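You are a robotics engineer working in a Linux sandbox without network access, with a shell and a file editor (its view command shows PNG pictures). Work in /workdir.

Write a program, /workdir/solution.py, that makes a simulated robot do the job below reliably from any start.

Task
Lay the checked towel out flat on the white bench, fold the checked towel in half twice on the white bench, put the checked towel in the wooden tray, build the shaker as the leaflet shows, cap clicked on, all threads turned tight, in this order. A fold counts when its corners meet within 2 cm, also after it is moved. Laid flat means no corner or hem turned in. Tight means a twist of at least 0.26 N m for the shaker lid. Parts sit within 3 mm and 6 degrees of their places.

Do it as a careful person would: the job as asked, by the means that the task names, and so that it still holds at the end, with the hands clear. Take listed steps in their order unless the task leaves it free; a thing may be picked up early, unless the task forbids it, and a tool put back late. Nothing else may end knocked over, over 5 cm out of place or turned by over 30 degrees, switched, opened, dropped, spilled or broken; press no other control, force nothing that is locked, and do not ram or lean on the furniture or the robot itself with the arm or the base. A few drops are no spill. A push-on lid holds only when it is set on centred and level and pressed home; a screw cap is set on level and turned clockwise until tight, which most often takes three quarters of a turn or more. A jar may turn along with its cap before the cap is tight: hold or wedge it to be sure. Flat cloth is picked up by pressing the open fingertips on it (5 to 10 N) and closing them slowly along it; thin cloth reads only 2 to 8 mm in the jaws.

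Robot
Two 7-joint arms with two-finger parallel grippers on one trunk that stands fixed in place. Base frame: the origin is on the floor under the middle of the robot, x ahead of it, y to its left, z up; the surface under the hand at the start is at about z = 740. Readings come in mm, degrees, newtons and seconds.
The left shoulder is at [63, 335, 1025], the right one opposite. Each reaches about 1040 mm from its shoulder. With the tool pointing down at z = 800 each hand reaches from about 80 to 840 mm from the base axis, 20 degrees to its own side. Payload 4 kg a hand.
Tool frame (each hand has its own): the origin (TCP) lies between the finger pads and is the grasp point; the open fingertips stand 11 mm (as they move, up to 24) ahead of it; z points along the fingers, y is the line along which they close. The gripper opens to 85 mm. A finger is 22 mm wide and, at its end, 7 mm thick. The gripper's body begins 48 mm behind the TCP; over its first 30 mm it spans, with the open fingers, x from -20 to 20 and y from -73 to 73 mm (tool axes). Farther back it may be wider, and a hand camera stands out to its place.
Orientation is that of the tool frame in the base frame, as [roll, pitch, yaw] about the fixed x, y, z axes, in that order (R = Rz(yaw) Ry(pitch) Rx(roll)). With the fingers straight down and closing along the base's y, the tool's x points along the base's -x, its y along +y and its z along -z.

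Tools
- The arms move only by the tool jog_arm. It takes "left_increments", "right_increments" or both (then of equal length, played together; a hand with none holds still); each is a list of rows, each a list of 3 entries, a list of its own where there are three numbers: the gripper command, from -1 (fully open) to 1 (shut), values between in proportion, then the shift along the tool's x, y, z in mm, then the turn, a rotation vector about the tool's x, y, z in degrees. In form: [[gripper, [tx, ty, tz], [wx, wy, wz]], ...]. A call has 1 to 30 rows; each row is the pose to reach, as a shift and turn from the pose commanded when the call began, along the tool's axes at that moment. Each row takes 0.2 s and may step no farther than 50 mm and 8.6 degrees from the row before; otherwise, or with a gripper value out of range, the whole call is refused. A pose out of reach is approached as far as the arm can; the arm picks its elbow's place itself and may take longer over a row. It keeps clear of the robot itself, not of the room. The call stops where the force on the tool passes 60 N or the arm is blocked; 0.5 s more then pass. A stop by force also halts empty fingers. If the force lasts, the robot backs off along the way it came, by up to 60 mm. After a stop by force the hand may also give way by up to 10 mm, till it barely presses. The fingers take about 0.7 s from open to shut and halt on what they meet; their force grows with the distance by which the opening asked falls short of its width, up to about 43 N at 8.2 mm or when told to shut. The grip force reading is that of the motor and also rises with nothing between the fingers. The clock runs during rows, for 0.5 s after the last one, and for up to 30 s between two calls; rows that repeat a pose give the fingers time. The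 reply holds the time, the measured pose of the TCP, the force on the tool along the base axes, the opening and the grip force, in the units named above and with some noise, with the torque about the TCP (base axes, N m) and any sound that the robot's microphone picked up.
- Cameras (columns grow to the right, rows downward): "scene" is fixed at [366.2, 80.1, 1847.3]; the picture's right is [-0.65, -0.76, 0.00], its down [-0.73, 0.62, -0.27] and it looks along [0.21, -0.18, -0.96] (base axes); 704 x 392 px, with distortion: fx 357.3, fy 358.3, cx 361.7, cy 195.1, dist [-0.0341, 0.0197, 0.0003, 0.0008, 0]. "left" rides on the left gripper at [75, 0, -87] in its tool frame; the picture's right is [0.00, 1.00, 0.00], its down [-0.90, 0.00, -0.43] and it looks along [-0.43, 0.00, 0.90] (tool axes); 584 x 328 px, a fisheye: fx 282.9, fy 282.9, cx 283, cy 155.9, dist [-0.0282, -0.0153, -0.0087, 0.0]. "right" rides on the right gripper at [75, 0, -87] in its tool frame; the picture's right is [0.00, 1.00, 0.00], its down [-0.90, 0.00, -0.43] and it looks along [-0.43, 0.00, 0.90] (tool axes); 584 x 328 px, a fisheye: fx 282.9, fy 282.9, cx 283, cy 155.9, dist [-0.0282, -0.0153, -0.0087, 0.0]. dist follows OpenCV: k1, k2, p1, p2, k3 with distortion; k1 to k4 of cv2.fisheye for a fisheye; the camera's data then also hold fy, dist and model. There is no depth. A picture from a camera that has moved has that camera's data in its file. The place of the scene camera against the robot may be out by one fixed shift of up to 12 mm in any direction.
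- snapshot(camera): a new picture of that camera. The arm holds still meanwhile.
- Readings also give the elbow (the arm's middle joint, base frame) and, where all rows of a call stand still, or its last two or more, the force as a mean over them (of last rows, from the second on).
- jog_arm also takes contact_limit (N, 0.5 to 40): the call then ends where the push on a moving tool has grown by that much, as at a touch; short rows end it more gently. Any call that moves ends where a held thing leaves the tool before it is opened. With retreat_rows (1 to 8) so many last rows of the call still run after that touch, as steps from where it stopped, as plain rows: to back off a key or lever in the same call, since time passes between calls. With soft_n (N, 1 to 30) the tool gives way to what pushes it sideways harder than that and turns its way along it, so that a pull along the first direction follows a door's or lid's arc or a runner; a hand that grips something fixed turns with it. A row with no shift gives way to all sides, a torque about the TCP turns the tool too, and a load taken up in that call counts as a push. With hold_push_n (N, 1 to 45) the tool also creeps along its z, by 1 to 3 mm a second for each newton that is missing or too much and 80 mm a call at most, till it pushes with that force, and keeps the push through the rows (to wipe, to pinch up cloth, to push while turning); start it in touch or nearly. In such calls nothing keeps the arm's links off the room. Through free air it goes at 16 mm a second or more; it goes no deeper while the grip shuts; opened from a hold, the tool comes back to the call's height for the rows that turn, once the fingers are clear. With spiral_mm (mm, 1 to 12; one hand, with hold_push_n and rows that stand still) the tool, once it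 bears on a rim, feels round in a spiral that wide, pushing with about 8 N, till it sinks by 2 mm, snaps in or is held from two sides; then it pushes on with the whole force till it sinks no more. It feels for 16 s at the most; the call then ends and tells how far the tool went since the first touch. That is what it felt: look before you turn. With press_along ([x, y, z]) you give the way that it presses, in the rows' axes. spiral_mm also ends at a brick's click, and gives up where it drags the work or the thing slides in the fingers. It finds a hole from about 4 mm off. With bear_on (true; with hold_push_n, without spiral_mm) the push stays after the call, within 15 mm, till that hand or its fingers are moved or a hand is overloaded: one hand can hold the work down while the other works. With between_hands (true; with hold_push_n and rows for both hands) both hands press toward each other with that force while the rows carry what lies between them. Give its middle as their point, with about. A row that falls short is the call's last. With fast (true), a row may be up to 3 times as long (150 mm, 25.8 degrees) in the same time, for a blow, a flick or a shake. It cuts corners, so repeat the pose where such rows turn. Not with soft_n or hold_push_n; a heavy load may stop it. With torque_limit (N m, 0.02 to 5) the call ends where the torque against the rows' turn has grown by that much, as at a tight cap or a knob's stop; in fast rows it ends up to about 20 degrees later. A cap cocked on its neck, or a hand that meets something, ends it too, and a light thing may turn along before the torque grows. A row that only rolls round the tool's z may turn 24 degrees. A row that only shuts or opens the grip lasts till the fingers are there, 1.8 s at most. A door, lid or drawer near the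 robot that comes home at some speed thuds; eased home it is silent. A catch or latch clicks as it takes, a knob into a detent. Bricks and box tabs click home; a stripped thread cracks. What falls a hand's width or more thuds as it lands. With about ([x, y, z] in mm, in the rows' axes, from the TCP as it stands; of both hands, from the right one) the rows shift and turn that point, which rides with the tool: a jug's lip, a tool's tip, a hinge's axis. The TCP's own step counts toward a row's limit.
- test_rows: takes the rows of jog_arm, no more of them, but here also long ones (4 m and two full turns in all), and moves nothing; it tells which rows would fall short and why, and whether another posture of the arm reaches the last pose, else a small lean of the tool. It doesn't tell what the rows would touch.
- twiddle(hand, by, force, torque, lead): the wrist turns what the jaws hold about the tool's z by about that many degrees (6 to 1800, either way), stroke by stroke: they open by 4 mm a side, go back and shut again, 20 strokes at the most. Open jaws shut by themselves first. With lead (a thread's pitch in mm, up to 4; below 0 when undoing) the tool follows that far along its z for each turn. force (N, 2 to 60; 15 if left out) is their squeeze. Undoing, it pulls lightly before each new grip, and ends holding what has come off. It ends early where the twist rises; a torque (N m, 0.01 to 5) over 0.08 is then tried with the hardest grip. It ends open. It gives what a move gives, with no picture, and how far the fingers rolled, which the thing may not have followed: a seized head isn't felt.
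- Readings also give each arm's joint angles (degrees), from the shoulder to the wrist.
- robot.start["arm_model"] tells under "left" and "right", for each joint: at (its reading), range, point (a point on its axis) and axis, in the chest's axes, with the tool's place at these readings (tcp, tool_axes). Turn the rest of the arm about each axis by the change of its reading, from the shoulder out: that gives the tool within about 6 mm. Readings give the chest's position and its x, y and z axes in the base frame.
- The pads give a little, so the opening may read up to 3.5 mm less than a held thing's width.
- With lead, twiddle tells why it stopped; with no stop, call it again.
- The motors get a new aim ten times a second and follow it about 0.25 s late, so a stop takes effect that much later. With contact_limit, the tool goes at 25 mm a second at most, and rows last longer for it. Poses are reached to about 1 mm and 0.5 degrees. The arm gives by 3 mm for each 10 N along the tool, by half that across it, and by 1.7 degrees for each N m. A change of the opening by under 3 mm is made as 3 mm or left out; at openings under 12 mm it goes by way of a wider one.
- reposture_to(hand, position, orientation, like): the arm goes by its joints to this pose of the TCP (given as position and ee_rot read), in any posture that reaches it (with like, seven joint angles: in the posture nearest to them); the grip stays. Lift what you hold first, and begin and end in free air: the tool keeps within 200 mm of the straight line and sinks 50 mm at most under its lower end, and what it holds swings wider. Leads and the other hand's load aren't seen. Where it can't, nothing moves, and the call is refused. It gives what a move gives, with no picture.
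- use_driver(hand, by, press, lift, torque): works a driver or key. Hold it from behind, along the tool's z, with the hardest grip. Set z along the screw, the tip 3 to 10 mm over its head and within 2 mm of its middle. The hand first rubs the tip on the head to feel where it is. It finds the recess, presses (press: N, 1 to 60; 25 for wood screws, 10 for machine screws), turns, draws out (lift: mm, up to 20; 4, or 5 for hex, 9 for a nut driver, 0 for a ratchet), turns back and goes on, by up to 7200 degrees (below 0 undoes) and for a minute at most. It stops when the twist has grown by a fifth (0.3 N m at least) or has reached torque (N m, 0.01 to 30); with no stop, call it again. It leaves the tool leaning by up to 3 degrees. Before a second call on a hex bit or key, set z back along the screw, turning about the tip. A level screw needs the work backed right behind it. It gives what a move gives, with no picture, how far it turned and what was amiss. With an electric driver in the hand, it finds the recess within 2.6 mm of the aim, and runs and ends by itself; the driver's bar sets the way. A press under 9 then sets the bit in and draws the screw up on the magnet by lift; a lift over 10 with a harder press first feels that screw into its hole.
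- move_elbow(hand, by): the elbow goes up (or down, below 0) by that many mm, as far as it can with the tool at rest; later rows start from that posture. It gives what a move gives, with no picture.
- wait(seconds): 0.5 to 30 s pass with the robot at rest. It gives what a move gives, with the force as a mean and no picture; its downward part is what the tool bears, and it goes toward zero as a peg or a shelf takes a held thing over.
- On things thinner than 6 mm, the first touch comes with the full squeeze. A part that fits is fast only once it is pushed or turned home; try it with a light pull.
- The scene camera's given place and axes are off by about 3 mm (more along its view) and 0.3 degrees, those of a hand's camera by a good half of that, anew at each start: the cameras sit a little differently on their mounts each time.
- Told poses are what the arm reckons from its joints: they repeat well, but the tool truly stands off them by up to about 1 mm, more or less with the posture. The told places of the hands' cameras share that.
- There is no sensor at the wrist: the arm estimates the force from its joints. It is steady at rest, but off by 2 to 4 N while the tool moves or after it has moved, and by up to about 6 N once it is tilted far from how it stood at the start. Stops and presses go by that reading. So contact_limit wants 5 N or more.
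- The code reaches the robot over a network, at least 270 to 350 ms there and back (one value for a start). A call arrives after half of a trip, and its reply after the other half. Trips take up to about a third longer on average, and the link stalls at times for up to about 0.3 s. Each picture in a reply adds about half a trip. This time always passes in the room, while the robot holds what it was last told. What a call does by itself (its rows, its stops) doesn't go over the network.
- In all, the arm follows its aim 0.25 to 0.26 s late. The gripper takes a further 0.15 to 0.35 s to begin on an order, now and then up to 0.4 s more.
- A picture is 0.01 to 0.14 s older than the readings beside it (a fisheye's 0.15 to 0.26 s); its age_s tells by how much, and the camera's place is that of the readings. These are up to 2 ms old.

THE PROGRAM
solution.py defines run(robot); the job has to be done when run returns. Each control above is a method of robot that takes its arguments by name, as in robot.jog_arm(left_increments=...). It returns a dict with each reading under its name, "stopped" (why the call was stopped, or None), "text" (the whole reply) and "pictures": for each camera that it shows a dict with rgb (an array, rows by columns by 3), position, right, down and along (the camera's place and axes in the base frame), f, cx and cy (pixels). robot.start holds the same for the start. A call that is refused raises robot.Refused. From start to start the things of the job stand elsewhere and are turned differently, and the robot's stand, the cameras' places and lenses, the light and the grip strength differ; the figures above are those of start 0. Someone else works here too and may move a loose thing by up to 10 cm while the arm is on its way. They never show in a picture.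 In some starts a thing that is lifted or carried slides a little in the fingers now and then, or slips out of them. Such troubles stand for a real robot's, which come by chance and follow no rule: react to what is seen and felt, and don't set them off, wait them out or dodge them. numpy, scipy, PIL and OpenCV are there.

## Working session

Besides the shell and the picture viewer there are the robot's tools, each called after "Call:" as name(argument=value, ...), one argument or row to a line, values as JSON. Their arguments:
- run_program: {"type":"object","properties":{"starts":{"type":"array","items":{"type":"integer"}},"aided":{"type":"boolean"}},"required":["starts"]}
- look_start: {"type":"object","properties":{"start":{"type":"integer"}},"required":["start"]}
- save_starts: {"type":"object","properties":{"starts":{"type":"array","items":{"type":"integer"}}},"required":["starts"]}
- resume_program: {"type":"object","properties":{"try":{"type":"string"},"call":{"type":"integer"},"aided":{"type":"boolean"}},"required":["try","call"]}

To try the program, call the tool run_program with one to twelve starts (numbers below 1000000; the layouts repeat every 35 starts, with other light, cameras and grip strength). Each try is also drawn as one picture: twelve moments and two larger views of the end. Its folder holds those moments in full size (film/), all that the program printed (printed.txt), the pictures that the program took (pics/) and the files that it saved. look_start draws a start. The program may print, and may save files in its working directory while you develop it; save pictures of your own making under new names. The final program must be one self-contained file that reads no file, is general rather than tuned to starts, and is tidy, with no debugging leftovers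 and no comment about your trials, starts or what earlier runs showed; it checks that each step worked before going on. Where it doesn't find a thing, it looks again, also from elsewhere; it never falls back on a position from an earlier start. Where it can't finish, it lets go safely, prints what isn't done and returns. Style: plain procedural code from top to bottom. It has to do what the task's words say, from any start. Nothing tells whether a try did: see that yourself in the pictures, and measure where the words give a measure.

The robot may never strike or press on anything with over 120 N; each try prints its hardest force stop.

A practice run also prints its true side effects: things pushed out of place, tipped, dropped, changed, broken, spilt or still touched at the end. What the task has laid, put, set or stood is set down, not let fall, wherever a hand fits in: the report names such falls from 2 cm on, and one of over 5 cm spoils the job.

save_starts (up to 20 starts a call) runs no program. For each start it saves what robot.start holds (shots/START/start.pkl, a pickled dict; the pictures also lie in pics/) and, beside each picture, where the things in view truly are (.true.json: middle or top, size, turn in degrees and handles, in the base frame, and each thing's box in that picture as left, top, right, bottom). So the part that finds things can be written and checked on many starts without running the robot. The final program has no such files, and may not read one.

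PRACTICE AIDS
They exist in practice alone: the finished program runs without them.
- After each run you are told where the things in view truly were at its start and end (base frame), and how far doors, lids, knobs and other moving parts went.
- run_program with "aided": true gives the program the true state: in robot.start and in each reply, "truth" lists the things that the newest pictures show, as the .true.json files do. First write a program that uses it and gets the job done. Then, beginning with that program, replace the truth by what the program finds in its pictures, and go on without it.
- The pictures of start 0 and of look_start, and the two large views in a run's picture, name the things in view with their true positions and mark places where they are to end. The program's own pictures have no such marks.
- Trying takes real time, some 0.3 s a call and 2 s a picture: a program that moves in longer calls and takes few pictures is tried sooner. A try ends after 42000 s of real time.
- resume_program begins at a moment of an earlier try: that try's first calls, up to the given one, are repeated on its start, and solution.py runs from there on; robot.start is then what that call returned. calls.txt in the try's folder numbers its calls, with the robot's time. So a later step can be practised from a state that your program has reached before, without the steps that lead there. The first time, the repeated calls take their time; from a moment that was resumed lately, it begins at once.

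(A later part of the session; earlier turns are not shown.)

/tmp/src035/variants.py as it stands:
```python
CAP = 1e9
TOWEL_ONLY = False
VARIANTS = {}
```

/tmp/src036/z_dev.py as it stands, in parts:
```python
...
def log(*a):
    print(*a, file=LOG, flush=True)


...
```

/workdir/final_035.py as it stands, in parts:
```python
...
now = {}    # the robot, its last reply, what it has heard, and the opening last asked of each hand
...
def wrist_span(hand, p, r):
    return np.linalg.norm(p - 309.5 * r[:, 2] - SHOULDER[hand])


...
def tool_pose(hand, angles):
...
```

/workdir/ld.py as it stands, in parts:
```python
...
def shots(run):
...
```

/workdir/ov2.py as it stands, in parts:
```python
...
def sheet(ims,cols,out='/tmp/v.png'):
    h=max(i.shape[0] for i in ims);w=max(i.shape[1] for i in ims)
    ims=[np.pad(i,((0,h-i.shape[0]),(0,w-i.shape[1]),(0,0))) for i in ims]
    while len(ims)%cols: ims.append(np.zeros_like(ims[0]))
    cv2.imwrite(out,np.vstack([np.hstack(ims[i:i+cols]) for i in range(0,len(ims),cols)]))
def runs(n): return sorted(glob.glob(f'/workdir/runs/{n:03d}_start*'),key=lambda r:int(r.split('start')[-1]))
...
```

```bash
cd /workdir; for s in 1023 1049 2 12; do echo == $s; awk '/STEP the first fold/{p=1} p' runs/037_start$s/log.txt | grep "TW\|>>\|!!" | grep -v "joints allow\|tilts\|outer\|corners\|f2 pull\|TW tray\|rows" | cut -c1-150; done; cat /tmp/a4.py
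```

```text
== 1023
    >> STEP the first fold 120.1
   TW f1 61 [[360, 79, 732], [366, -234, 741], [368, -243, 742], [361, 72, 739]] 0.52 760.0
   TW f1 62 [[360, 79, 732], [366, -234, 741], [368, -243, 742], [361, 72, 739]] 0.52 760.0
    >> STEP the second fold 152.2
   TW under 71 [[378, 57, 782], [366, -234, 741], [368, -243, 742], [376, 54, 782]] 0.51 782.0
    >> overhang 2.3
   TW c shut 74 [[382, 55, 785], [361, -226, 734], [359, -230, 735], [378, 55, 788]] 0.5 788.0
   TW rod 78 [[392, 34, 842], [358, -222, 736], [356, -225, 737], [388, 33, 843]] 0.47 843.0
    >> rod end moved [2. 5.]
   TW scoop 81 [[392, 34, 842], [358, -222, 736], [356, -225, 737], [388, 33, 843]] 0.47 843.0
    >> scoop 3.3
   TW scooped 84 [[392, 34, 842], [365, -215, 741], [364, -218, 742], [391, 33, 842]] 0.42 842.0
   TW f2 top 88 [[423, 46, 911], [390, -112, 741], [389, -115, 743], [422, 45, 911]] 0.31 911.0
   TW f2 top 89 [[423, 46, 911], [390, -112, 741], [389, -115, 743], [422, 45, 911]] 0.31 911.0
    >> base [418.37325977 -87.17150308] [ 614.11428208 -114.40861031]
   TW f2 laid 100 [[409, -106, 789], [392, -117, 741], [391, -120, 743], [408, -105, 787]] 0.24 790.0
   TW f2 far off 102 [[409, -106, 789], [392, -117, 741], [391, -120, 743], [408, -106, 787]] 0.25 789.0
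   TW f2 open 104 [[398, -123, 750], [391, -114, 741], [390, -117, 743], [397, -127, 744]] 0.25 781.0
   TW packet 107 [[398, -123, 750], [391, -114, 741], [390, -117, 743], [397, -127, 744]] 0.25 781.0
    >> packet [4 4 4 4 4 0 0 0]
    >> STEP putting the towel in the tray 234.6
    >> tray (array([605.26819865, 240.57887444]), np.float64(-10.5))
   TW t pushed 113 [[375, -119, 749], [369, -109, 741], [367, -112, 742], [374, -123, 744]] 0.25 782.0
    >> packet [1 2 4 4 4 0 0 0]
    >> short 22
   TW t pushed 115 [[352, -114, 738], [350, -104, 725], [349, -108, 726], [354, -118, 733]] 0.24 782.0
    >> packet [2 2 2 4 4 3 0 0]
    >> short -1
   TW under 120 [[365, -109, 782], [361, -100, 767], [356, -101, 777], [362, -114, 779]] 0.24 782.0
    >> overhang 5.0
   TW t pinched 122 [[359, -110, 780], [362, -99, 771], [357, -101, 778], [358, -114, 777]] 0.25 782.0
   TW t hang 126 [[752, 195, 1069], [753, 206, 1061], [751, 204, 1069], [750, 191, 1068]] 0.1 1069.0
   TW t laid 129 [[493, 201, 793], [496, 212, 784], [492, 210, 792], [491, 197, 791]] 0.24 793.0
   TW end 132 [[471, 201, 753], [468, 210, 747], [467, 208, 749], [470, 194, 750]] 0.26 791.0
    >> in tray [-14. -11.]
    >> STEP end 299.0
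== 1049
    >> STEP the first fold 113.3
   TW f1 53 [[362, 123, 730], [368, -190, 741], [369, -200, 742], [362, 113, 735]] 0.52 760.0
   TW f1 54 [[362, 123, 730], [368, -190, 741], [369, -200, 742], [362, 113, 735]] 0.52 760.0
    >> STEP the second fold 154.8
   TW under 63 [[373, 106, 777], [368, -189, 741], [369, -199, 742], [369, 102, 773]] 0.51 777.0
    >> overhang 2.3
   TW c shut 66 [[376, 102, 779], [367, -187, 741], [365, -191, 742], [379, 103, 782]] 0.51 782.0
   TW rod 70 [[389, 83, 837], [367, -185, 741], [364, -189, 742], [391, 83, 840]] 0.48 840.0
    >> rod end moved [7. 0.]
   TW scoop 73 [[389, 83, 837], [367, -185, 741], [364, -189, 742], [391, 83, 840]] 0.48 840.0
    >> scoop 3.3
   TW scooped 76 [[389, 83, 837], [369, -174, 741], [367, -178, 742], [391, 83, 839]] 0.43 839.0
   TW f2 top 80 [[421, 96, 906], [409, -75, 741], [406, -78, 742], [424, 95, 908]] 0.3 909.0
   TW f2 top 81 [[421, 96, 906], [409, -75, 741], [406, -78, 742], [424, 95, 908]] 0.3 909.0
    >> base [429.09637692 -49.34223502] [631.49774444 -67.00773373]
   TW f2 laid 92 [[418, -64, 782], [408, -65, 741], [406, -68, 742], [420, -65, 782]] 0.24 784.0
   TW f2 far off 94 [[418, -64, 782], [408, -65, 741], [406, -68, 742], [420, -65, 782]] 0.26 782.0
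   TW f2 open 96 [[410, -73, 753], [408, -65, 741], [406, -68, 743], [413, -85, 743]] 0.27 766.0
   TW packet 99 [[410, -73, 753], [408, -65, 741], [406, -68, 743], [413, -85, 743]] 0.27 766.0
    >> packet [2 4 4 4 4 4 0 0]
    >> STEP putting the towel in the tray 237.0
    >> tray (array([663.22066833, 296.0640224 ]), np.float64(0.0))
   TW t pushed 105 [[368, -76, 753], [366, -68, 740], [364, -70, 742], [371, -87, 744]] 0.26 765.0
    >> packet [1 2 4 4 4 4 0 0]
    >> short 6
   TW t pushed 107 [[362, -75, 753], [361, -67, 739], [359, -70, 740], [365, -86, 743]] 0.26 765.0
    >> packet [1 2 4 4 4 4 0 0]
    >> short 0
   TW under 112 [[370, -75, 770], [366, -66, 762], [365, -69, 764], [369, -85, 761]] 0.26 770.0
    >> overhang 4.3
   TW t pinched 114 [[369, -74, 772], [370, -66, 767], [369, -68, 769], [372, -85, 768]] 0.25 773.0
   TW t hang 118 [[815, 277, 1052], [814, 285, 1048], [813, 283, 1051], [816, 265, 1048]] 0.08 1053.0
   TW t laid 121 [[568, 236, 783], [567, 244, 778], [567, 241, 780], [569, 224, 778]] 0.26 783.0
   TW end 124 [[546, 237, 755], [546, 240, 747], [546, 241, 749], [550, 224, 750]] 0.27 771.0
    >> in tray [4. 0.]
    >> STEP end 302.2
== 2
    >> STEP the first fold 111.5
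    !! left hand out of reach, approached as far as the arm can: row 8 (row 8: joint 4 at its end (1 is at the shoulder); short by 17.0 mm and 0.0 deg
   TW f1 55 [[360, -25, 735], [369, -340, 741], [371, -349, 742], [361, -36, 738]] 0.51 760.0
   TW f1 56 [[360, -25, 735], [369, -340, 741], [371, -349, 742], [361, -36, 738]] 0.51 760.0
    >> STEP the second fold 147.9
   TW under 65 [[381, -51, 783], [369, -340, 741], [371, -349, 742], [381, -53, 786]] 0.51 786.0
    >> overhang 2.5
   TW c shut 68 [[390, -39, 783], [359, -326, 733], [356, -329, 733], [388, -48, 793]] 0.5 793.0
   TW rod 72 [[404, -61, 846], [355, -320, 736], [353, -323, 737], [398, -71, 854]] 0.48 854.0
    >> rod end moved [3. 5.]
   TW scoop 75 [[404, -61, 846], [355, -320, 736], [353, -323, 737], [398, -71, 854]] 0.48 854.0
    >> scoop 2.5
   TW scooped 78 [[402, -61, 846], [358, -316, 735], [356, -320, 736], [400, -72, 854]] 0.47 854.0
   TW f2 top 82 [[432, -43, 917], [369, -207, 741], [367, -211, 742], [432, -57, 922]] 0.33 922.0
   TW f2 top 83 [[432, -43, 917], [369, -207, 741], [367, -211, 742], [432, -57, 922]] 0.33 922.0
    >> base [ 397.57486363 -181.64751078] [ 589.91496393 -226.47489823]
   TW f2 laid 94 [[399, -189, 802], [364, -221, 740], [363, -225, 742], [392, -196, 798]] 0.26 802.0
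   TW f2 far off 96 [[399, -189, 802], [364, -221, 740], [363, -225, 742], [392, -196, 798]] 0.27 802.0
   TW f2 open 98 [[367, -219, 746], [364, -221, 740], [362, -225, 742], [366, -223, 744]] 0.27 767.0
   TW packet 101 [[367, -219, 746], [364, -221, 740], [362, -225, 742], [366, -223, 744]] 0.27 767.0
    >> packet [4 4 4 4 4 0 0 0]
    >> STEP putting the towel in the tray 230.8
    >> tray (array([700.10498645, 132.43100582]), np.float64(-9.0))
   TW t pushed 107 [[367, -219, 746], [364, -221, 740], [362, -225, 742], [366, -223, 744]] 0.27 767.0
    >> packet [3 4 4 3 0 0 0 0]
    >> short 13
   TW t pushed 109 [[356, -219, 742], [355, -222, 734], [353, -226, 735], [356, -224, 740]] 0.27 768.0
    >> packet [3 4 4 3 0 0 0 0]
    >> short 3
   TW under 114 [[367, -218, 776], [363, -218, 769], [362, -221, 773], [364, -221, 773]] 0.26 776.0
    >> overhang 4.4
   TW t pinched 116 [[365, -222, 774], [365, -219, 770], [364, -222, 772], [365, -223, 773]] 0.26 774.0
   TW t hang 120 [[841, 91, 1058], [840, 94, 1054], [839, 91, 1057], [840, 90, 1057]] 0.1 1058.0
   TW t laid 123 [[591, 86, 786], [590, 89, 782], [589, 85, 784], [590, 84, 784]] 0.26 786.0
   TW end 126 [[568, 89, 753], [568, 87, 747], [568, 87, 749], [570, 84, 749]] 0.28 769.0
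    >> in tray [ 7. -9.]
    >> STEP end 295.9
== 12
    >> STEP the first fold 103.3
   TW f1 55 [[309, 75, 731], [314, -239, 736], [316, -248, 742], [311, 67, 735]] 0.51 760.0
   TW f1 56 [[309, 75, 731], [314, -239, 736], [316, -248, 742], [311, 67, 735]] 0.51 760.0
    >> STEP the second fold 134.7
   TW under 65 [[325, 53, 781], [314, -239, 737], [316, -247, 742], [323, 49, 780]] 0.51 781.0
    >> overhang 2.3
   TW c shut 68 [[327, 51, 783], [314, -236, 734], [313, -242, 739], [325, 51, 785]] 0.51 785.0
   TW rod 72 [[338, 31, 840], [308, -225, 730], [305, -231, 736], [336, 30, 841]] 0.48 841.0
    >> rod end moved [4. 5.]
   TW scoop 75 [[338, 30, 840], [308, -225, 730], [305, -231, 736], [336, 30, 841]] 0.48 841.0
    >> scoop 3.0
   TW scooped 79 [[338, 30, 840], [311, -220, 730], [308, -226, 736], [336, 30, 841]] 0.46 841.0
   TW f2 top 83 [[370, 47, 909], [331, -115, 741], [331, -120, 742], [368, 46, 909]] 0.33 909.0
   TW f2 top 84 [[370, 47, 909], [331, -115, 741], [331, -120, 742], [368, 46, 909]] 0.33 909.0
    >> base [355.10286834 -90.02121062] [ 555.88487169 -122.01986471]
   TW f2 laid 95 [[343, -115, 785], [327, -118, 741], [327, -123, 742], [341, -115, 784]] 0.26 785.0
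   TW f2 far off 97 [[343, -115, 785], [327, -118, 741], [327, -123, 742], [341, -115, 784]] 0.27 785.0
   TW f2 open 99 [[329, -123, 750], [327, -117, 741], [326, -123, 742], [328, -133, 745]] 0.27 768.0
   TW packet 102 [[329, -123, 750], [327, -117, 741], [326, -123, 742], [328, -133, 745]] 0.27 768.0
    >> packet [4 4 4 4 4 0 0 0]
    >> STEP putting the towel in the tray 220.8
    >> tray (array([602.05768013, 203.96957986]), np.float64(-3.0))
   TW t pushed 108 [[321, -126, 750], [319, -120, 741], [318, -126, 742], [320, -136, 745]] 0.26 781.0
    >> packet [1 4 4 4 4 0 0 0]
    >> short 11
   TW t pushed 110 [[311, -129, 749], [311, -122, 733], [309, -129, 739], [311, -139, 743]] 0.25 782.0
    >> packet [1 4 4 4 4 0 0 0]
    >> short 2
   TW under 115 [[319, -129, 769], [315, -121, 761], [315, -127, 763], [318, -138, 766]] 0.25 782.0
    >> overhang 4.9
   TW t pinched 117 [[318, -129, 769], [318, -121, 765], [318, -127, 766], [319, -138, 768]] 0.26 780.0
   TW t hang 121 [[757, 178, 1052], [755, 186, 1049], [755, 181, 1050], [755, 169, 1052]] 0.08 1053.0
   TW t laid 124 [[504, 147, 781], [504, 156, 777], [504, 150, 779], [504, 138, 779]] 0.26 782.0
   TW end 127 [[482, 150, 752], [483, 152, 747], [485, 150, 748], [483, 139, 751]] 0.27 770.0
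    >> in tray [ 4. -0.]
    >> STEP end 284.0
import sys;sys.path.insert(0,'/workdir')
from ov2 import *
n=int(sys.argv[1]);tags=sys.argv[2].split(',');ims=[]
for r in runs(n):
    if st(r) not in map(int,sys.argv[3].split(',')): continue
    S=shots(r)
    for t in tags:
        k=[d for d in S if d['tag']==t.split(':')[0] and (':' not in t or d['cam']==t.split(':')[1])]
        if not k: ims.append(np.zeros((200,300,3),np.uint8));continue
        im=cv2.imread(k[-1]['f']);im=cv2.resize(im,None,fx=.75,fy=.75,interpolation=cv2.INTER_AREA);cv2.putText(im,f'{st(r)} {t}',(2,14),0,.5,(255,0,255),1);ims.append(im)
sheet(ims,len(tags))
```

```bash
cd /workdir; python3 - <<'E'
import glob,re
for f in sorted(glob.glob('runs/03[1-7]_*/log.txt')):
    L=open(f).read().split('\n'); ref=[];out=[];step='';un=None
    for i,l in enumerate(L):
        if '>> STEP' in l: step=l
        m=re.search(r' ([lr]) \[.*gap (\S+) (\S+) .*(pinch|lay_back|drape|fold_across)/(sweep)',l)
        if m and m[4] in('drape','fold_across') and m[1]=='l': ref.append((m[4][0],float(m[2])));F=m[3]
        if 'TW under' in l: un=eval(l[l.index('[['):l.index(']]')+2])
        if '>> overhang' in l and 'second' in step:
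            nx=next((x for x in L[i:] if 'TW rod' in x or 'TW missed' in x or 'TW under' in x),None)
            T=eval(nx[nx.index('[['):nx.index(']]')+2]) if nx else None
            out.append(f"gap {l.split()[-1]} under zA {un and un[0][2]} zD {un and un[3][2]} next {nx and nx.split()[1]} {T and (T[0][2],T[3][2])}")
    if out: print(f[5:-8],'F',F,'drape',[g for k,g in ref if k=='d'][-1:],'fold',[g for k,g in ref if k=='f'][-1:],' | '.join(out))
E
for s in 17 1035 1045 10; do grep "take_left_side/grip_overhang" runs/037_start$s/log.txt | head -1 | cut -c1-150; done; python3 - <<'E'
import pickle,numpy as np,sys
sys.path.insert(0,'/workdir')
st=pickle.load(open('/workdir/shots/17/start.pkl','rb'));print(st['arm_model']['left']['range'])
import importlib.util
sp=importlib.util.spec_from_file_location('m','/workdir/final_035.py');m=importlib.util.module_from_spec(sp);sp.loader.exec_module(m)
class R: start=st
m.now['robot']=R
for q4 in (130,135,140,145,148,150):
    p,r=m.tool_pose('left',[0,20,0,q4,0,20,0]);print(q4,m.wrist_span('left',p,r))
E
```

```text
031_start0 F 42.8 drape [2.3] fold [2.3] gap 2.1 under zA 771 zD 767 next under (763, 757)
031_start1 F 37.8 drape [2.4] fold [2.4] gap 2.4 under zA 779 zD 777 next under (765, 759)
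031_start11 F 40.3 drape [2.0] fold [2.5] gap 2.5 under zA 772 zD 766 next under (762, 759)
031_start12 F 38.8 drape [2.3] fold [2.3] gap 3.0 under zA 772 zD 772 next under (758, 748)
031_start16 F 38.7 drape [2.4] fold [2.4] gap 2.4 under zA 773 zD 770 next under (761, 757)
031_start17 F 40.9 drape [2.4] fold [2.4] gap 2.4 under zA 778 zD 776 next under (743, 741)
031_start22 F 44.0 drape [2.4] fold [2.4] gap 2.4 under zA 771 zD 771 next under (752, 748)
031_start9 F 41.9 drape [2.0] fold [2.3] gap 2.3 under zA 775 zD 773 next under (748, 743)
032_start10 F 33.0 drape [2.3] fold [2.3] gap 2.3 under zA 775 zD 774 next under (741, 743)
032_start14 F 41.6 drape [2.4] fold [2.4] gap 2.4 under zA 779 zD 778 next under (754, 767)
032_start17 F 41.1 drape [2.4] fold [2.4] gap 2.4 under zA 773 zD 773 next None None
032_start18 F 33.0 drape [1.4] fold [2.5] gap 2.9 under zA 772 zD 771 next under (770, 768)
032_start20 F 32.1 drape [2.4] fold [2.4] gap 2.8 under zA 774 zD 772 next under (729, 727)
032_start21 F 29.9 drape [2.4] fold [2.4] gap 2.7 under zA 771 zD 770 next under (744, 741)
032_start23 F 21.8 drape [2.4] fold [2.4] gap 2.4 under zA 777 zD 773 next under (741, 741)
032_start25 F 40.8 drape [2.4] fold [2.4] gap 2.4 under zA 773 zD 772 next under (782, 776)
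032_start27 F 27.6 drape [2.6] fold [2.6] gap 2.6 under zA 776 zD 774 next under (742, 741)
032_start30 F 25.4 drape [2.5] fold [2.5] gap 2.9 under zA 770 zD 766 next under (750, 744)
032_start9 F 41.6 drape [2.3] fold [2.3] gap 2.3 under zA 776 zD 774 next under (759, 755)
033_start10 F 32.5 drape [2.3] fold [2.3] gap 2.3 under zA 777 zD 777 next rod (774, 778)
033_start11 F 40.0 drape [2.0] fold [2.5] gap 2.5 under zA 768 zD 765 next rod (763, 765)
033_start17 F 40.5 drape [2.4] fold [2.4] gap 2.7 under zA 775 zD 774 next rod (776, 776)
033_start18 F 32.8 drape [2.5] fold [2.5] gap 2.5 under zA 775 zD 772 next rod (776, 778)
033_start20 F 31.4 drape [2.4] fold [2.4] gap 2.4 under zA 772 zD 771 next rod (772, 772)
033_start21 F 30.1 drape [2.4] fold [2.4] gap 2.4 under zA 772 zD 770 next rod (765, 774)
033_start23 F 22.4 drape [2.9] fold [2.4] gap 1.9 under zA 730 zD 755 next rod (728, 752)
033_start27 F 28.0 drape [2.6] fold [2.6] gap 2.6 under zA 777 zD 774 next rod (778, 778)
034_start10 F 32.9 drape [2.3] fold [2.3] gap 2.3 under zA 781 zD 782 next rod (831, 837)
034_start14 F 42.1 drape [2.4] fold [2.4] gap 2.8 under zA 782 zD 782 next rod (876, 878)
034_start17 F 40.9 drape [2.4] fold [2.4] gap 2.4 under zA 783 zD 783 next rod (877, 881)
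034_start18 F 32.3 drape [2.5] fold [2.5] gap 1.4 under zA 741 zD 761 next under (718, 754) | gap 1.4 under zA 718 zD 754 next under (741, 755) | gap 1.4 under zA 741 zD 755 next under (709, 745) | gap 1.1 under zA 709 zD 745 next None None
034_start20 F 31.4 drape [2.4] fold [2.4] gap 2.4 under zA 780 zD 777 next rod (851, 855)
034_start21 F 29.5 drape [2.4] fold [2.4] gap 2.7 under zA 772 zD 765 next rod (869, 865)
034_start23 F 21.8 drape [2.4] fold [2.4] gap 3.1 under zA 780 zD 774 next rod (855, 851)
034_start25 F 40.5 drape [2.4] fold [2.4] gap 2.0 under zA 770 zD 770 next rod (822, 827)
034_start30 F 25.9 drape [2.5] fold [2.5] gap 2.9 under zA 756 zD 772 next rod (831, 832)
034_start32 F 31.4 drape [2.5] fold [2.5] gap 2.5 under zA 762 zD 760 next rod (832, 833)
034_start9 F 41.6 drape [2.3] fold [2.3] gap 2.0 under zA 770 zD 769 next rod (822, 829)
037_start10 F 32.5 drape [2.3] fold [2.3] gap 1.7 under zA 779 zD 773 next missed (780, 775) | gap 1.7 under zA 774 zD 770 next missed (775, 772) | gap 1.7 under zA 783 zD 778 next missed (781, 787) | gap 1.7 under zA 771 zD 766 next missed (774, 776)
037_start1023 F 35.7 drape [2.3] fold [2.3] gap 2.3 under zA 782 zD 782 next rod (842, 843)
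037_start1035 F 40.1 drape [2.5] fold [2.5] gap 2.9 under zA 783 zD 782 next rod (846, 843)
037_start1045 F 36.7 drape [2.4] fold [2.4] gap 2.4 under zA 772 zD 777 next rod (845, 835)
037_start1049 F 40.9 drape [2.3] fold [2.3] gap 2.3 under zA 777 zD 773 next rod (837, 840)
037_start12 F 39.0 drape [12.9] fold [2.3] gap 2.3 under zA 781 zD 780 next rod (840, 841)
037_start17 F 40.9 drape [2.4] fold [2.4] gap 3.3 under zA 778 zD 776 next rod (834, 833)
037_start2 F 32.4 drape [2.5] fold [2.5] gap 2.5 under zA 783 zD 786 next rod (846, 854)
[[-175.0, 175.0], [-126.0, 126.0], [-175.0, 175.0], [2.0, 145.0], [-175.0, 175.0], [-117.0, 117.0], [-175.0, 175.0]]
130 322.44995475156054
135 295.1515217641241
140 267.7374616605361
145 240.41255339147074
148 224.17319324847068
150 213.45874905937612
```

```bash
cd /workdir; for s in 17 1045; do awk '/STEP putting/{p=1} p' runs/037_start$s/log.txt | grep -v "AT \|TR \|LF \|TW " | grep " l \[\|!!" | head -22 | cut -c1-230; done; python3 /tmp/a4.py 37 "under,missed" 10,17,1045
```

```text
102 t 244.2 l [467.0, 80.2, 1020.1] [180, 0, -90] F [-0.8, -0.2, 0.2] gap 85.2 0.0 q [29, 24, -3, 80, 1, 76, 57] el [214, 249, 1408] look_at_tray/swing 
105 t 252.5 l [211.3, -199.6, 869.5] [-150, -5, -92] F [-0.4, -0.1, -1.4] gap 85.2 0.0 q [90, 40, 0, 93, 40, 50, -26] el [63, 61, 1348] take_packet/swing 
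110 t 262.6 l [219.8, -203.8, 820.1] [-150, -4, -93] F [-0.1, 0.4, -1.3] gap 85.2 0.2 q [90, 45, 2, 93, 43, 44, -30] el [63, 32, 1322] take_packet/grip_overhang 
111 t 263.8 l [219.5, -210.2, 778.6] [-150, -4, -93] F [-1.9, 0.1, -1.5] gap 85.2 0.0 q [91, 50, 4, 92, 44, 41, -33] el [57, 7, 1295] take_packet/grip_overhang 
112 t 265.8 l [219.3, -213.4, 756.9] [-150, -4, -93] F [-1.5, 0.5, 0.0] gap 85.2 0.0 q [92, 53, 4, 92, 45, 39, -35] el [54, -5, 1280] take_packet/grip_overhang 
    !! left hand out of reach, approached as far as the arm can: row 6 (row 6: the arm would meet the robot's body; short by 7.0 mm and 0.0 degrees)
113 t 267.9 l [256.4, -209.8, 777.2] [-150, -5, -93] F [-1.7, 0.1, -1.4] gap 85.2 0.0 q [88, 50, 4, 93, 46, 38, -31] el [78, 7, 1294] take_packet/grip_overhang 
115 t 272.9 l [218.0, -209.3, 770.0] [-150, -5, -92] F [0.3, 1.7, 2.5] gap 3.9 41.1 q [92, 51, 4, 93, 45, 39, -35] el [54, 4, 1290] take_packet/grip_overhang 
117 t 277.9 l [238.4, -214.1, 748.0] [-150, -4, -93] F [-0.6, 0.4, -1.1] gap 85.2 0.0 q [90, 54, 5, 92, 46, 37, -34] el [64, -10, 1273] take_packet/grip_overhang 
    !! left hand out of reach, approached as far as the arm can: row 19 (row 19: the arm would meet the robot's body; short by 20.0 mm and 0.0 degrees)
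118 t 279.3 l [212.2, -199.5, 870.5] [-150, -4, -93] F [-1.2, 0.8, -1.1] gap 85.2 0.1 q [90, 40, 0, 92, 40, 50, -26] el [65, 61, 1348] put_in_tray/take_packet 
121 t 282.8 l [207.1, -201.6, 820.0] [-150, -4, -93] F [-2.1, -0.9, -1.1] gap 85.2 0.1 q [92, 45, 2, 94, 43, 45, -31] el [55, 33, 1323] take_packet/grip_overhang 
122 t 283.8 l [208.1, -206.8, 778.9] [-150, -4, -93] F [-0.9, -0.2, -1.7] gap 85.2 0.0 q [93, 50, 4, 94, 45, 41, -35] el [50, 9, 1297] take_packet/grip_overhang 
123 t 284.9 l [208.0, -207.5, 773.3] [-150, -4, -93] F [-0.4, 1.5, -1.9] gap 85.2 0.1 q [93, 50, 4, 94, 45, 40, -35] el [50, 6, 1294] take_packet/grip_overhang 
    !! left hand out of reach, approached as far as the arm can: row 2 (row 2: the arm would meet the robot's body; short by 5.0 mm and 0.0 degrees)
124 t 287.1 l [247.5, -206.9, 777.5] [-150, -4, -93] F [-0.2, 0.7, -0.3] gap 85.2 0.0 q [88, 50, 4, 93, 46, 38, -32] el [74, 8, 1296] take_packet/grip_overhang 
126 t 291.6 l [208.0, -206.1, 767.8] [-150, -5, -92] F [-1.1, 0.0, 0.8] gap 2.4 41.1 q [93, 51, 4, 94, 45, 39, -36] el [50, 4, 1291] take_packet/grip_overhang 
128 t 296.6 l [234.9, -210.5, 750.3] [-150, -4, -93] F [-0.7, 1.3, 0.7] gap 85.2 0.0 q [91, 53, 5, 93, 47, 37, -35] el [61, -7, 1276] take_packet/grip_overhang 
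    !! left hand out of reach, approached as far as the arm can: row 19 (row 19: the arm would meet the robot's body; short by 27.0 mm and 0.0 degrees)
129 t 298.0 l [211.3, -200.9, 870.7] [-150, -4, -93] F [-0.6, 1.9, -2.0] gap 85.2 0.0 q [90, 40, 0, 92, 41, 50, -26] el [65, 61, 1348] put_in_tray/take_packet 
136 t 306.2 l [208.0, -201.9, 820.6] [-150, -4, -92] F [0.8, 0.7, -1.5] gap 85.2 0.0 q [91, 45, 1, 94, 43, 45, -31] el [59, 34, 1324] take_packet/grip_overhang 
137 t 307.2 l [208.0, -208.1, 778.8] [-150, -4, -92] F [-1.1, 1.5, -0.9] gap 85.2 0.1 q [92, 50, 3, 93, 45, 41, -35] el [53, 9, 1297] take_packet/grip_overhang 
118 t 277.9 l [417.5, 162.7, 1019.5] [-180, 0, -90] F [0.8, 0.8, -0.3] gap 85.2 0.0 q [25, 14, 1, 96, 0, 70, 65] el [151, 293, 1434] look_at_tray/swing 
121 t 287.7 l [212.8, -107.5, 869.4] [-150, 0, -90] F [3.0, -1.4, 0.7] gap 85.2 0.1 q [90, 34, 0, 106, 41, 49, -30] el [65, 97, 1375] take_packet/swing 
128 t 300.4 l [223.5, -109.5, 820.5] [-150, 0, -90] F [-1.9, -1.4, -0.5] gap 85.2 0.0 q [91, 39, 3, 108, 46, 42, -36] el [62, 64, 1351] take_packet/grip_overhang 
129 t 301.4 l [224.3, -110.6, 778.6] [-150, 0, -90] F [1.9, -1.3, -1.4] gap 85.2 0.2 q [92, 44, 5, 108, 49, 37, -41] el [54, 35, 1325] take_packet/grip_overhang 
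130 t 303.4 l [224.6, -109.2, 750.5] [-150, 0, -90] F [1.5, -1.1, 1.3] gap 85.2 0.1 q [93, 48, 7, 109, 51, 33, -44] el [47, 17, 1306] take_packet/grip_overhang 
131 t 305.7 l [256.9, -109.9, 777.5] [-150, 0, -90] F [1.6, -0.5, -0.5] gap 85.2 0.1 q [88, 45, 5, 108, 50, 36, -37] el [77, 34, 1324] take_packet/grip_overhang 
133 t 310.9 l [217.8, -110.8, 768.9] [-150, 0, -90] F [-0.4, -1.9, 3.2] gap 10.8 32.2 q [93, 46, 5, 108, 49, 36, -43] el [49, 29, 1319] take_packet/grip_overhang 
135 t 316.0 l [238.4, -109.1, 749.3] [-150, 0, -90] F [-0.9, -2.2, -0.2] gap 85.2 0.0 q [91, 48, 6, 108, 51, 33, -42] el [60, 16, 1305] take_packet/grip_overhang 
    !! left hand out of reach, approached as far as the arm can: row 19 (row 19: the arm would meet the robot's body; short by 14.0 mm and 0.0 degrees)
136 t 317.4 l [211.5, -107.4, 870.7] [-150, 0, -90] F [1.0, -2.0, 1.5] gap 85.2 0.0 q [89, 33, -1, 105, 41, 50, -30] el [68, 99, 1376] put_in_tray/take_packet 
139 t 320.9 l [211.4, -105.9, 819.7] [-150, 0, -90] F [1.1, -2.6, 0.5] gap 85.2 0.1 q [91, 39, 1, 108, 45, 43, -36] el [61, 65, 1351] take_packet/grip_overhang 
140 t 322.0 l [211.9, -106.8, 778.8] [-150, 0, -90] F [-0.7, -1.7, 0.1] gap 85.2 0.1 q [92, 44, 3, 108, 48, 38, -41] el [53, 36, 1326] take_packet/grip_overhang 
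141 t 323.4 l [211.4, -106.2, 771.1] [-150, 0, -90] F [2.0, -1.1, 0.0] gap 85.2 0.1 q [93, 45, 4, 108, 49, 38, -42] el [52, 32, 1321] take_packet/grip_overhang 
    !! left hand out of reach, approached as far as the arm can: row 3 (row 3: the arm would meet the robot's body; short by 6.0 mm and 0.0 degrees)
142 t 325.6 l [250.2, -105.4, 777.3] [-150, 0, -90] F [1.0, -0.9, 0.1] gap 85.2 0.2 q [88, 44, 5, 109, 51, 35, -40] el [73, 36, 1326] take_packet/grip_overhang 
144 t 330.8 l [211.7, -106.5, 767.5] [-150, 0, -90] F [-0.3, -2.3, 1.1] gap 0.0 28.2 q [92, 46, 3, 109, 51, 38, -44] el [54, 29, 1319] take_packet/grip_overhang 
146 t 335.9 l [224.7, -105.6, 750.6] [-150, 0, -90] F [1.1, -1.2, -0.1] gap 85.2 0.1 q [92, 48, 5, 109, 53, 34, -46] el [56, 18, 1308] take_packet/grip_overhang 
    !! left hand out of reach, approached as far as the arm can: row 19 (row 19: the arm would meet the robot's body; short by 14.0 mm and 0.0 degrees)
147 t 337.5 l [212.7, -107.2, 870.3] [-150, 0, -90] F [0.2, -1.3, -0.1] gap 85.2 0.0 q [88, 33, -3, 106, 43, 50, -32] el [73, 99, 1376] put_in_tray/take_packet 
149 t 339.3 l [204.9, -104.4, 820.0] [-150, 0, -90] F [0.8, -1.5, 1.2] gap 85.2 0.1 q [91, 39, -1, 108, 47, 44, -39] el [62, 66, 1352] take_packet/grip_overhang 
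150 t 340.3 l [206.3, -103.8, 778.0] [-150, 0, -90] F [1.8, -1.9, 0.8] gap 85.2 0.1 q [92, 44, 2, 109, 50, 39, -44] el [54, 37, 1327] take_packet/grip_overhang 
151 t 341.6 l [206.2, -103.6, 775.1] [-150, 0, -90] F [3.0, -1.1, -0.1] gap 85.2 0.1 q [92, 44, 2, 109, 51, 38, -45] el [54, 36, 1325] take_packet/grip_overhang 
```

```bash
cd /workdir; cat > /tmp/g1.py <<'E'
import sys;sys.path.insert(0,'/workdir')
from ov2 import *
n=int(sys.argv[1]);ims=[]
for spec in sys.argv[2].split(','):
    s,tag,k=spec.split(':')
    r=[r for r in runs(n) if st(r)==int(s)][0]
    d=[d for d in shots(r) if d['tag']==tag][int(k)]
    im=cv2.imread(d['f']);cv2.putText(im,spec,(2,14),0,.5,(255,0,255),1);ims.append(im)
sheet(ims,int(sys.argv[3]))
E
python3 /tmp/g1.py 37 "10:under:0,10:missed:0,17:under:1,17:missed:0,1045:under:1,1045:missed:0" 2
```

```text
(no output)
```

View /tmp/v.png

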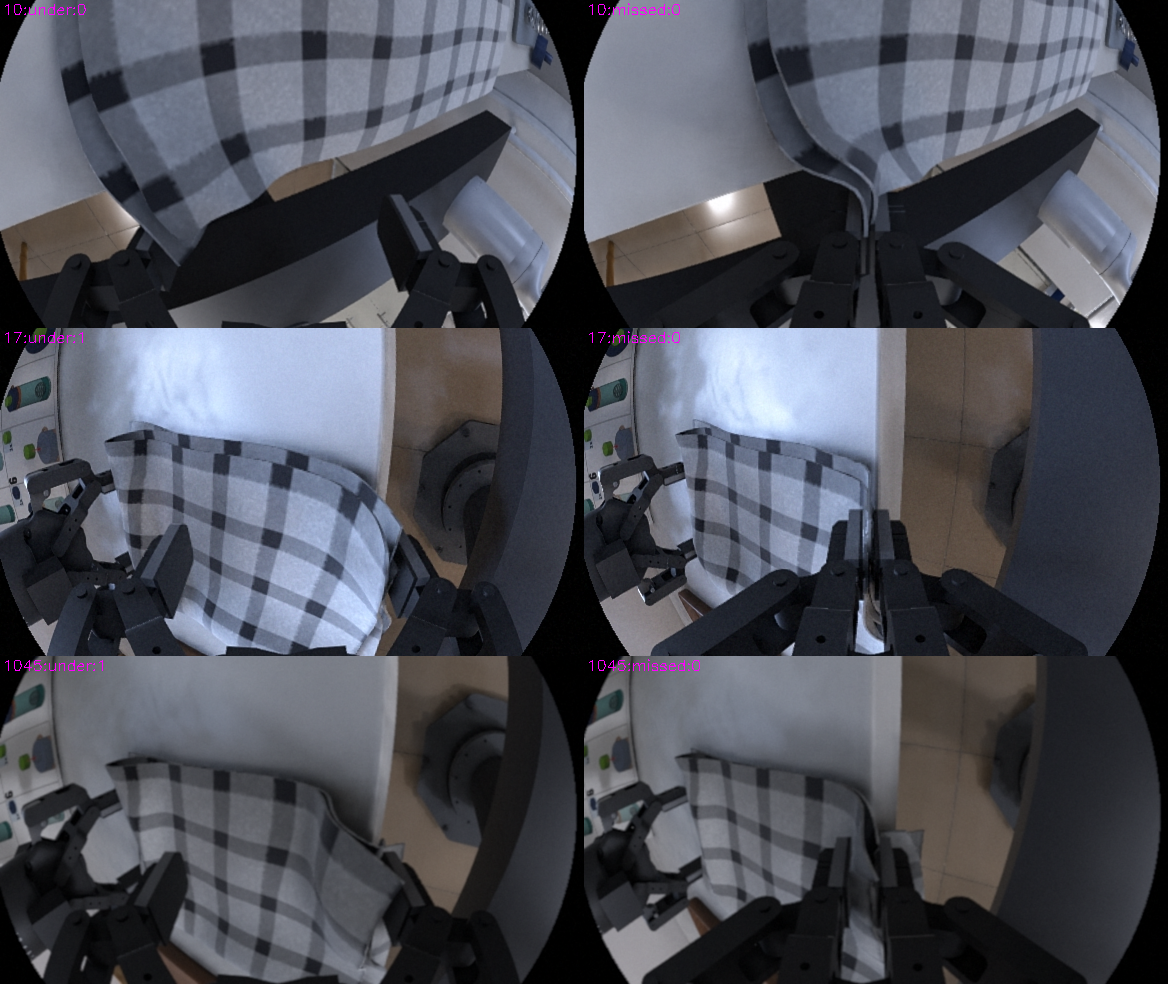

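```bash
cd /workdir; wc -l src/*.py; cat src/variants.py; cat src/a_motion.py
```

```text
  240 src/a_motion.py
  347 src/b_eyes.py
  563 src/c_towel.py
  518 src/d_shaker.py
    3 src/variants.py
  141 src/z_dev.py
 1812 total
CAP = 1e9
TOWEL_ONLY = True
VARIANTS = {s: dict(SKIP=True, TOWEL_ONLY=False) for s in (1034, 1046, 1048, 20)}
"""Lays the towel flat, folds it twice, puts it in the tray and builds the shaker. Units: mm, degrees, newtons."""
import math
import re

import cv2
import numpy as np
from scipy.optimize import least_squares, minimize
from scipy.spatial.transform import Rotation

TOP = 740.0
UP = np.array([0.0, 0.0, 1.0])
HANDS = ("left", "right")
SHOULDER = {"left": np.array([63.0, 335.0, 1025.0]), "right": np.array([63.0, -335.0, 1025.0])}
UPRIGHT = (0, 0, 0)

now = {}    # the robot, its last reply, what it has heard, and the opening last asked of each hand
aim = {}    # the yaw and tilt with which each hand carries the cloth
scene = {}  # what the cameras have found


class Trouble(Exception):
    """A step has not worked."""


# ---------------------------------------------------------------- geometry

def unit(v):
    return np.array(v, float) / np.linalg.norm(v)


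def heading(angle):
    return np.array([math.cos(math.radians(angle)), math.sin(math.radians(angle)), 0.0])


def bearing(v):
    return math.degrees(math.atan2(v[1], v[0]))


def left_of(v):
    return np.array([-v[1], v[0]])


def turn(vector):
    return Rotation.from_rotvec(np.asarray(vector, float), degrees=True).as_matrix()


def turn_vector(r):
    return Rotation.from_matrix(r).as_rotvec(degrees=True)


def down(yaw):
    """Fingers straight down, with the hand's camera on the side that yaw points to."""
    return turn(UP * yaw) @ np.diag([1.0, -1.0, -1.0])


def yaw_across(direction, near):
    """The yaw nearest to near at which the fingers close along this direction."""
    return (bearing(direction) - near) % 180 - 90 + near


def tip_reach(opening):
    """How far the fingertips stand ahead of the TCP."""
    return math.sqrt(57 ** 2 - (opening / 2 - 5.5) ** 2) - 33


def wrist_span(hand, p, r):
    return np.linalg.norm(p - 309.5 * r[:, 2] - SHOULDER[hand])


def lean(hand, p, yaw, tilt=UPRIGHT):
    """Fingers down and tilted as asked, leant further where the wrist would be too far from the shoulder or too near."""
    axis, r, angle = heading(bearing(p - SHOULDER[hand]) - 90), turn(tilt) @ down(yaw), 0.0
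    while wrist_span(hand, p, turn(axis * angle) @ r) > 720 and angle < 75:
        angle += 0.5
    while wrist_span(hand, p, turn(axis * angle) @ r) < 290 and angle > -45:
        angle -= 0.5
    return turn(axis * angle) @ r


def by_tips(hand, tips, yaw, tilt=UPRIGHT, opening=0):
    """The pose that has the point between the fingertips at tips."""
    r = lean(hand, tips + 24 * UP, yaw, tilt)
    return tips - tip_reach(opening) * r[:, 2], r, opening


def by_finger(point, r, opening, side):
    """The pose that has the tip of one finger at this point; the other lies to this side along the tool's y."""
    return point - r[:, 2] * tip_reach(opening) + side * r[:, 1] * opening / 2, r, opening


def level_tilt(hand, tips, yaw):
    """The least tilt with which the hand reaches this place while its two fingertips stay level."""
    tilts = [heading(yaw + 90) * angle for angle in sorted(range(-15, 16), key=abs)]
    return next((tilt for tilt in tilts if wrist_span(hand, tips + 24 * UP, turn(tilt) @ down(yaw)) < 719), UPRIGHT)


def rolled(hand, tips, roll, least_pitch=0):
    """Fingers closing sideways and pointing to the left by roll."""
    for pitch in np.arange(least_pitch, 30.5, 0.5):
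        tilt = turn([roll, 0, 0]) @ turn([0, pitch, 0])
        r = tilt @ down(0)
        if wrist_span(hand, tips - 24 * r[:, 2], r) >= 296:
            break
    return lean(hand, tips + 24 * UP, 0, turn_vector(tilt))


def line(p0, r0, p, r, opening, step=45, count=1):
    """The poses along a straight way, in at least count rows."""
    w = turn_vector(r @ r0.T)
    count = max(count, math.ceil(np.linalg.norm(p - p0) / step), math.ceil(np.linalg.norm(w) / 7.5))
    return [(p0 + (p - p0) * k / count, turn(w * k / count) @ r0, opening) for k in range(1, count + 1)]


def jaws_first(path):
    """The fingers follow an order later than the arm does, so they get theirs two rows early."""
    return [(p, r, later[2]) for (p, r, _), later in zip(path, path[2:] + path[-1:] * 2)]


def tool_pose(hand, angles):
    model = now["robot"].start["arm_model"][hand]
    r, p = np.eye(3), np.array(now["robot"].start["chest position"], float)
    for axis, point, at, angle in zip(model["axis"], model["point"], model["at"], angles):
        step = turn(unit(axis) * (angle - at))
        p, r = p + r @ (point - step @ point), r @ step
    return r @ model["tcp"] + p, r @ np.array(model["tool_axes"]).T


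def upright_posture(hand, p, r):
    """Joint angles for this pose with the elbow up."""
    model = now["robot"].start["arm_model"][hand]
    limits = np.array(model["range"])

    def miss(angles):
        position, orientation = tool_pose(hand, angles)
        return np.r_[position - p, 5 * turn_vector(orientation @ r.T), 0.05 * angles[2]]
    best = None
    for roll in (0, 110, -110):
        first = [bearing(p - SHOULDER[hand]) * model["axis"][0][2], 25, 0, 85, 0, 70, roll]
        fit = least_squares(miss, first, bounds=(limits[:, 0] + 3, limits[:, 1] - 3), max_nfev=40)
        if best is None or fit.cost < best.cost - 0.1:
            best = fit
        if best.cost < 0.05:
            break
    return best.x


# ---------------------------------------------------------------- readings and motion

def pos(hand):
    return np.array(now["reply"][hand + "_position"], float)


def rot(hand):
    return Rotation.from_euler("xyz", now["reply"][hand + "_ee_rot"], degrees=True).as_matrix()


def tip(hand, opening=0):
    return pos(hand) + tip_reach(opening) * rot(hand)[:, 2]


def gap(hand):
    return now["reply"][hand + "_finger_gap"]


def here(hand, opening, shift=(0, 0, 0)):
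    return pos(hand) + shift, rot(hand), opening


def call(control, **arguments):
    """Runs one of the robot's controls, and gives the reason why it stopped, or an empty text."""
    now["reply"] = reply = getattr(now["robot"], control)(**arguments)
    log_reply(control, arguments, reply)  #dev
    now["heard"] += "".join(re.findall(r"heard:.*", reply["text"]))
    stopped = reply["stopped"] or ""
    if "blocked" in stopped or "passed its limit" in stopped:
        raise Trouble("an arm met something on its way")
    return stopped


def rows_to(hand, path):
    p0, r0 = pos(hand), rot(hand)
    return [[float(np.clip(1 - opening / 42.5, -1, 1)), (r0.T @ (p - p0)).tolist(), turn_vector(r0.T @ r).tolist()]
            for p, r, opening in path]


def play(paths, **options):
    """Takes one hand or both through lists of (position, orientation, opening). Gives the reason for a stop."""
    fine = {hand: [here(hand, 0)] for hand in paths}
    for poses in zip(*paths.values()):
        count = max(len(line(*fine[hand][-1][:2], *pose, 48)) for hand, pose in zip(paths, poses))
        for hand, pose in zip(paths, poses):
            fine[hand] += line(*fine[hand][-1][:2], *pose, 48, count)
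    stopped = call("jog_arm", **{hand + "_increments": rows_to(hand, path[1:31]) for hand, path in fine.items()}, **options)
    now.update({hand: path[:31][-1][2] for hand, path in fine.items()})
    done = int(re.search(r"row (\d+)|$", stopped)[1] or 30)
    still_held = "left the tool" in stopped and all(gap(hand) > 0.4 for hand in paths)
    rest = {hand: path[done + 1:] for hand, path in fine.items() if path[done + 1:]}
    if stopped and not still_held:
        return stopped
    return play(rest, **options) if rest else ""


def move(hand, p, r=None, opening=None, step=45, **options):
    r, opening = rot(hand) if r is None else r, now[hand] if opening is None else opening
    return play({hand: line(pos(hand), rot(hand), np.array(p, float), r, opening, step)}, **options)


def glide(goals):
    """Straight ways for one hand or both, ending together."""
    play({hand: [goal] for hand, goal in goals.items()})


def swing(hand, p, r):
    """Goes to a pose by the joints, and ends with the elbow up."""
    p = np.array(p, float)
    try:
        call("reposture_to", hand=hand, position=p.tolist(), like=upright_posture(hand, p, r).tolist(),
             orientation=Rotation.from_matrix(r).as_euler("xyz", degrees=True).tolist())
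    except now["robot"].Refused:
        log("    >> REFUSED swing", hand, p.round())  #dev
        move(hand, p, r)


def jaws(hand, opening):
    play({hand: [here(hand, opening)]})


def sink(hand, z, limit=6):
    """Goes gently down to this height. Tells whether it touched something on the way."""
    return "changed by" in move(hand, np.r_[pos(hand)[:2], z], step=2.5, contact_limit=limit)


def bear(paths, newtons, **options):
    """Presses with this force over and above what the hands read in free air."""
    idle = np.mean([now["reply"][hand + "_force"][2] for hand in paths])
    return play(paths, hold_push_n=float(np.clip(newtons + idle, max(4, newtons - 3), min(45, newtons + 8))), **options)


def downward(hand):
    return (-rot(hand)[2]).tolist()
```

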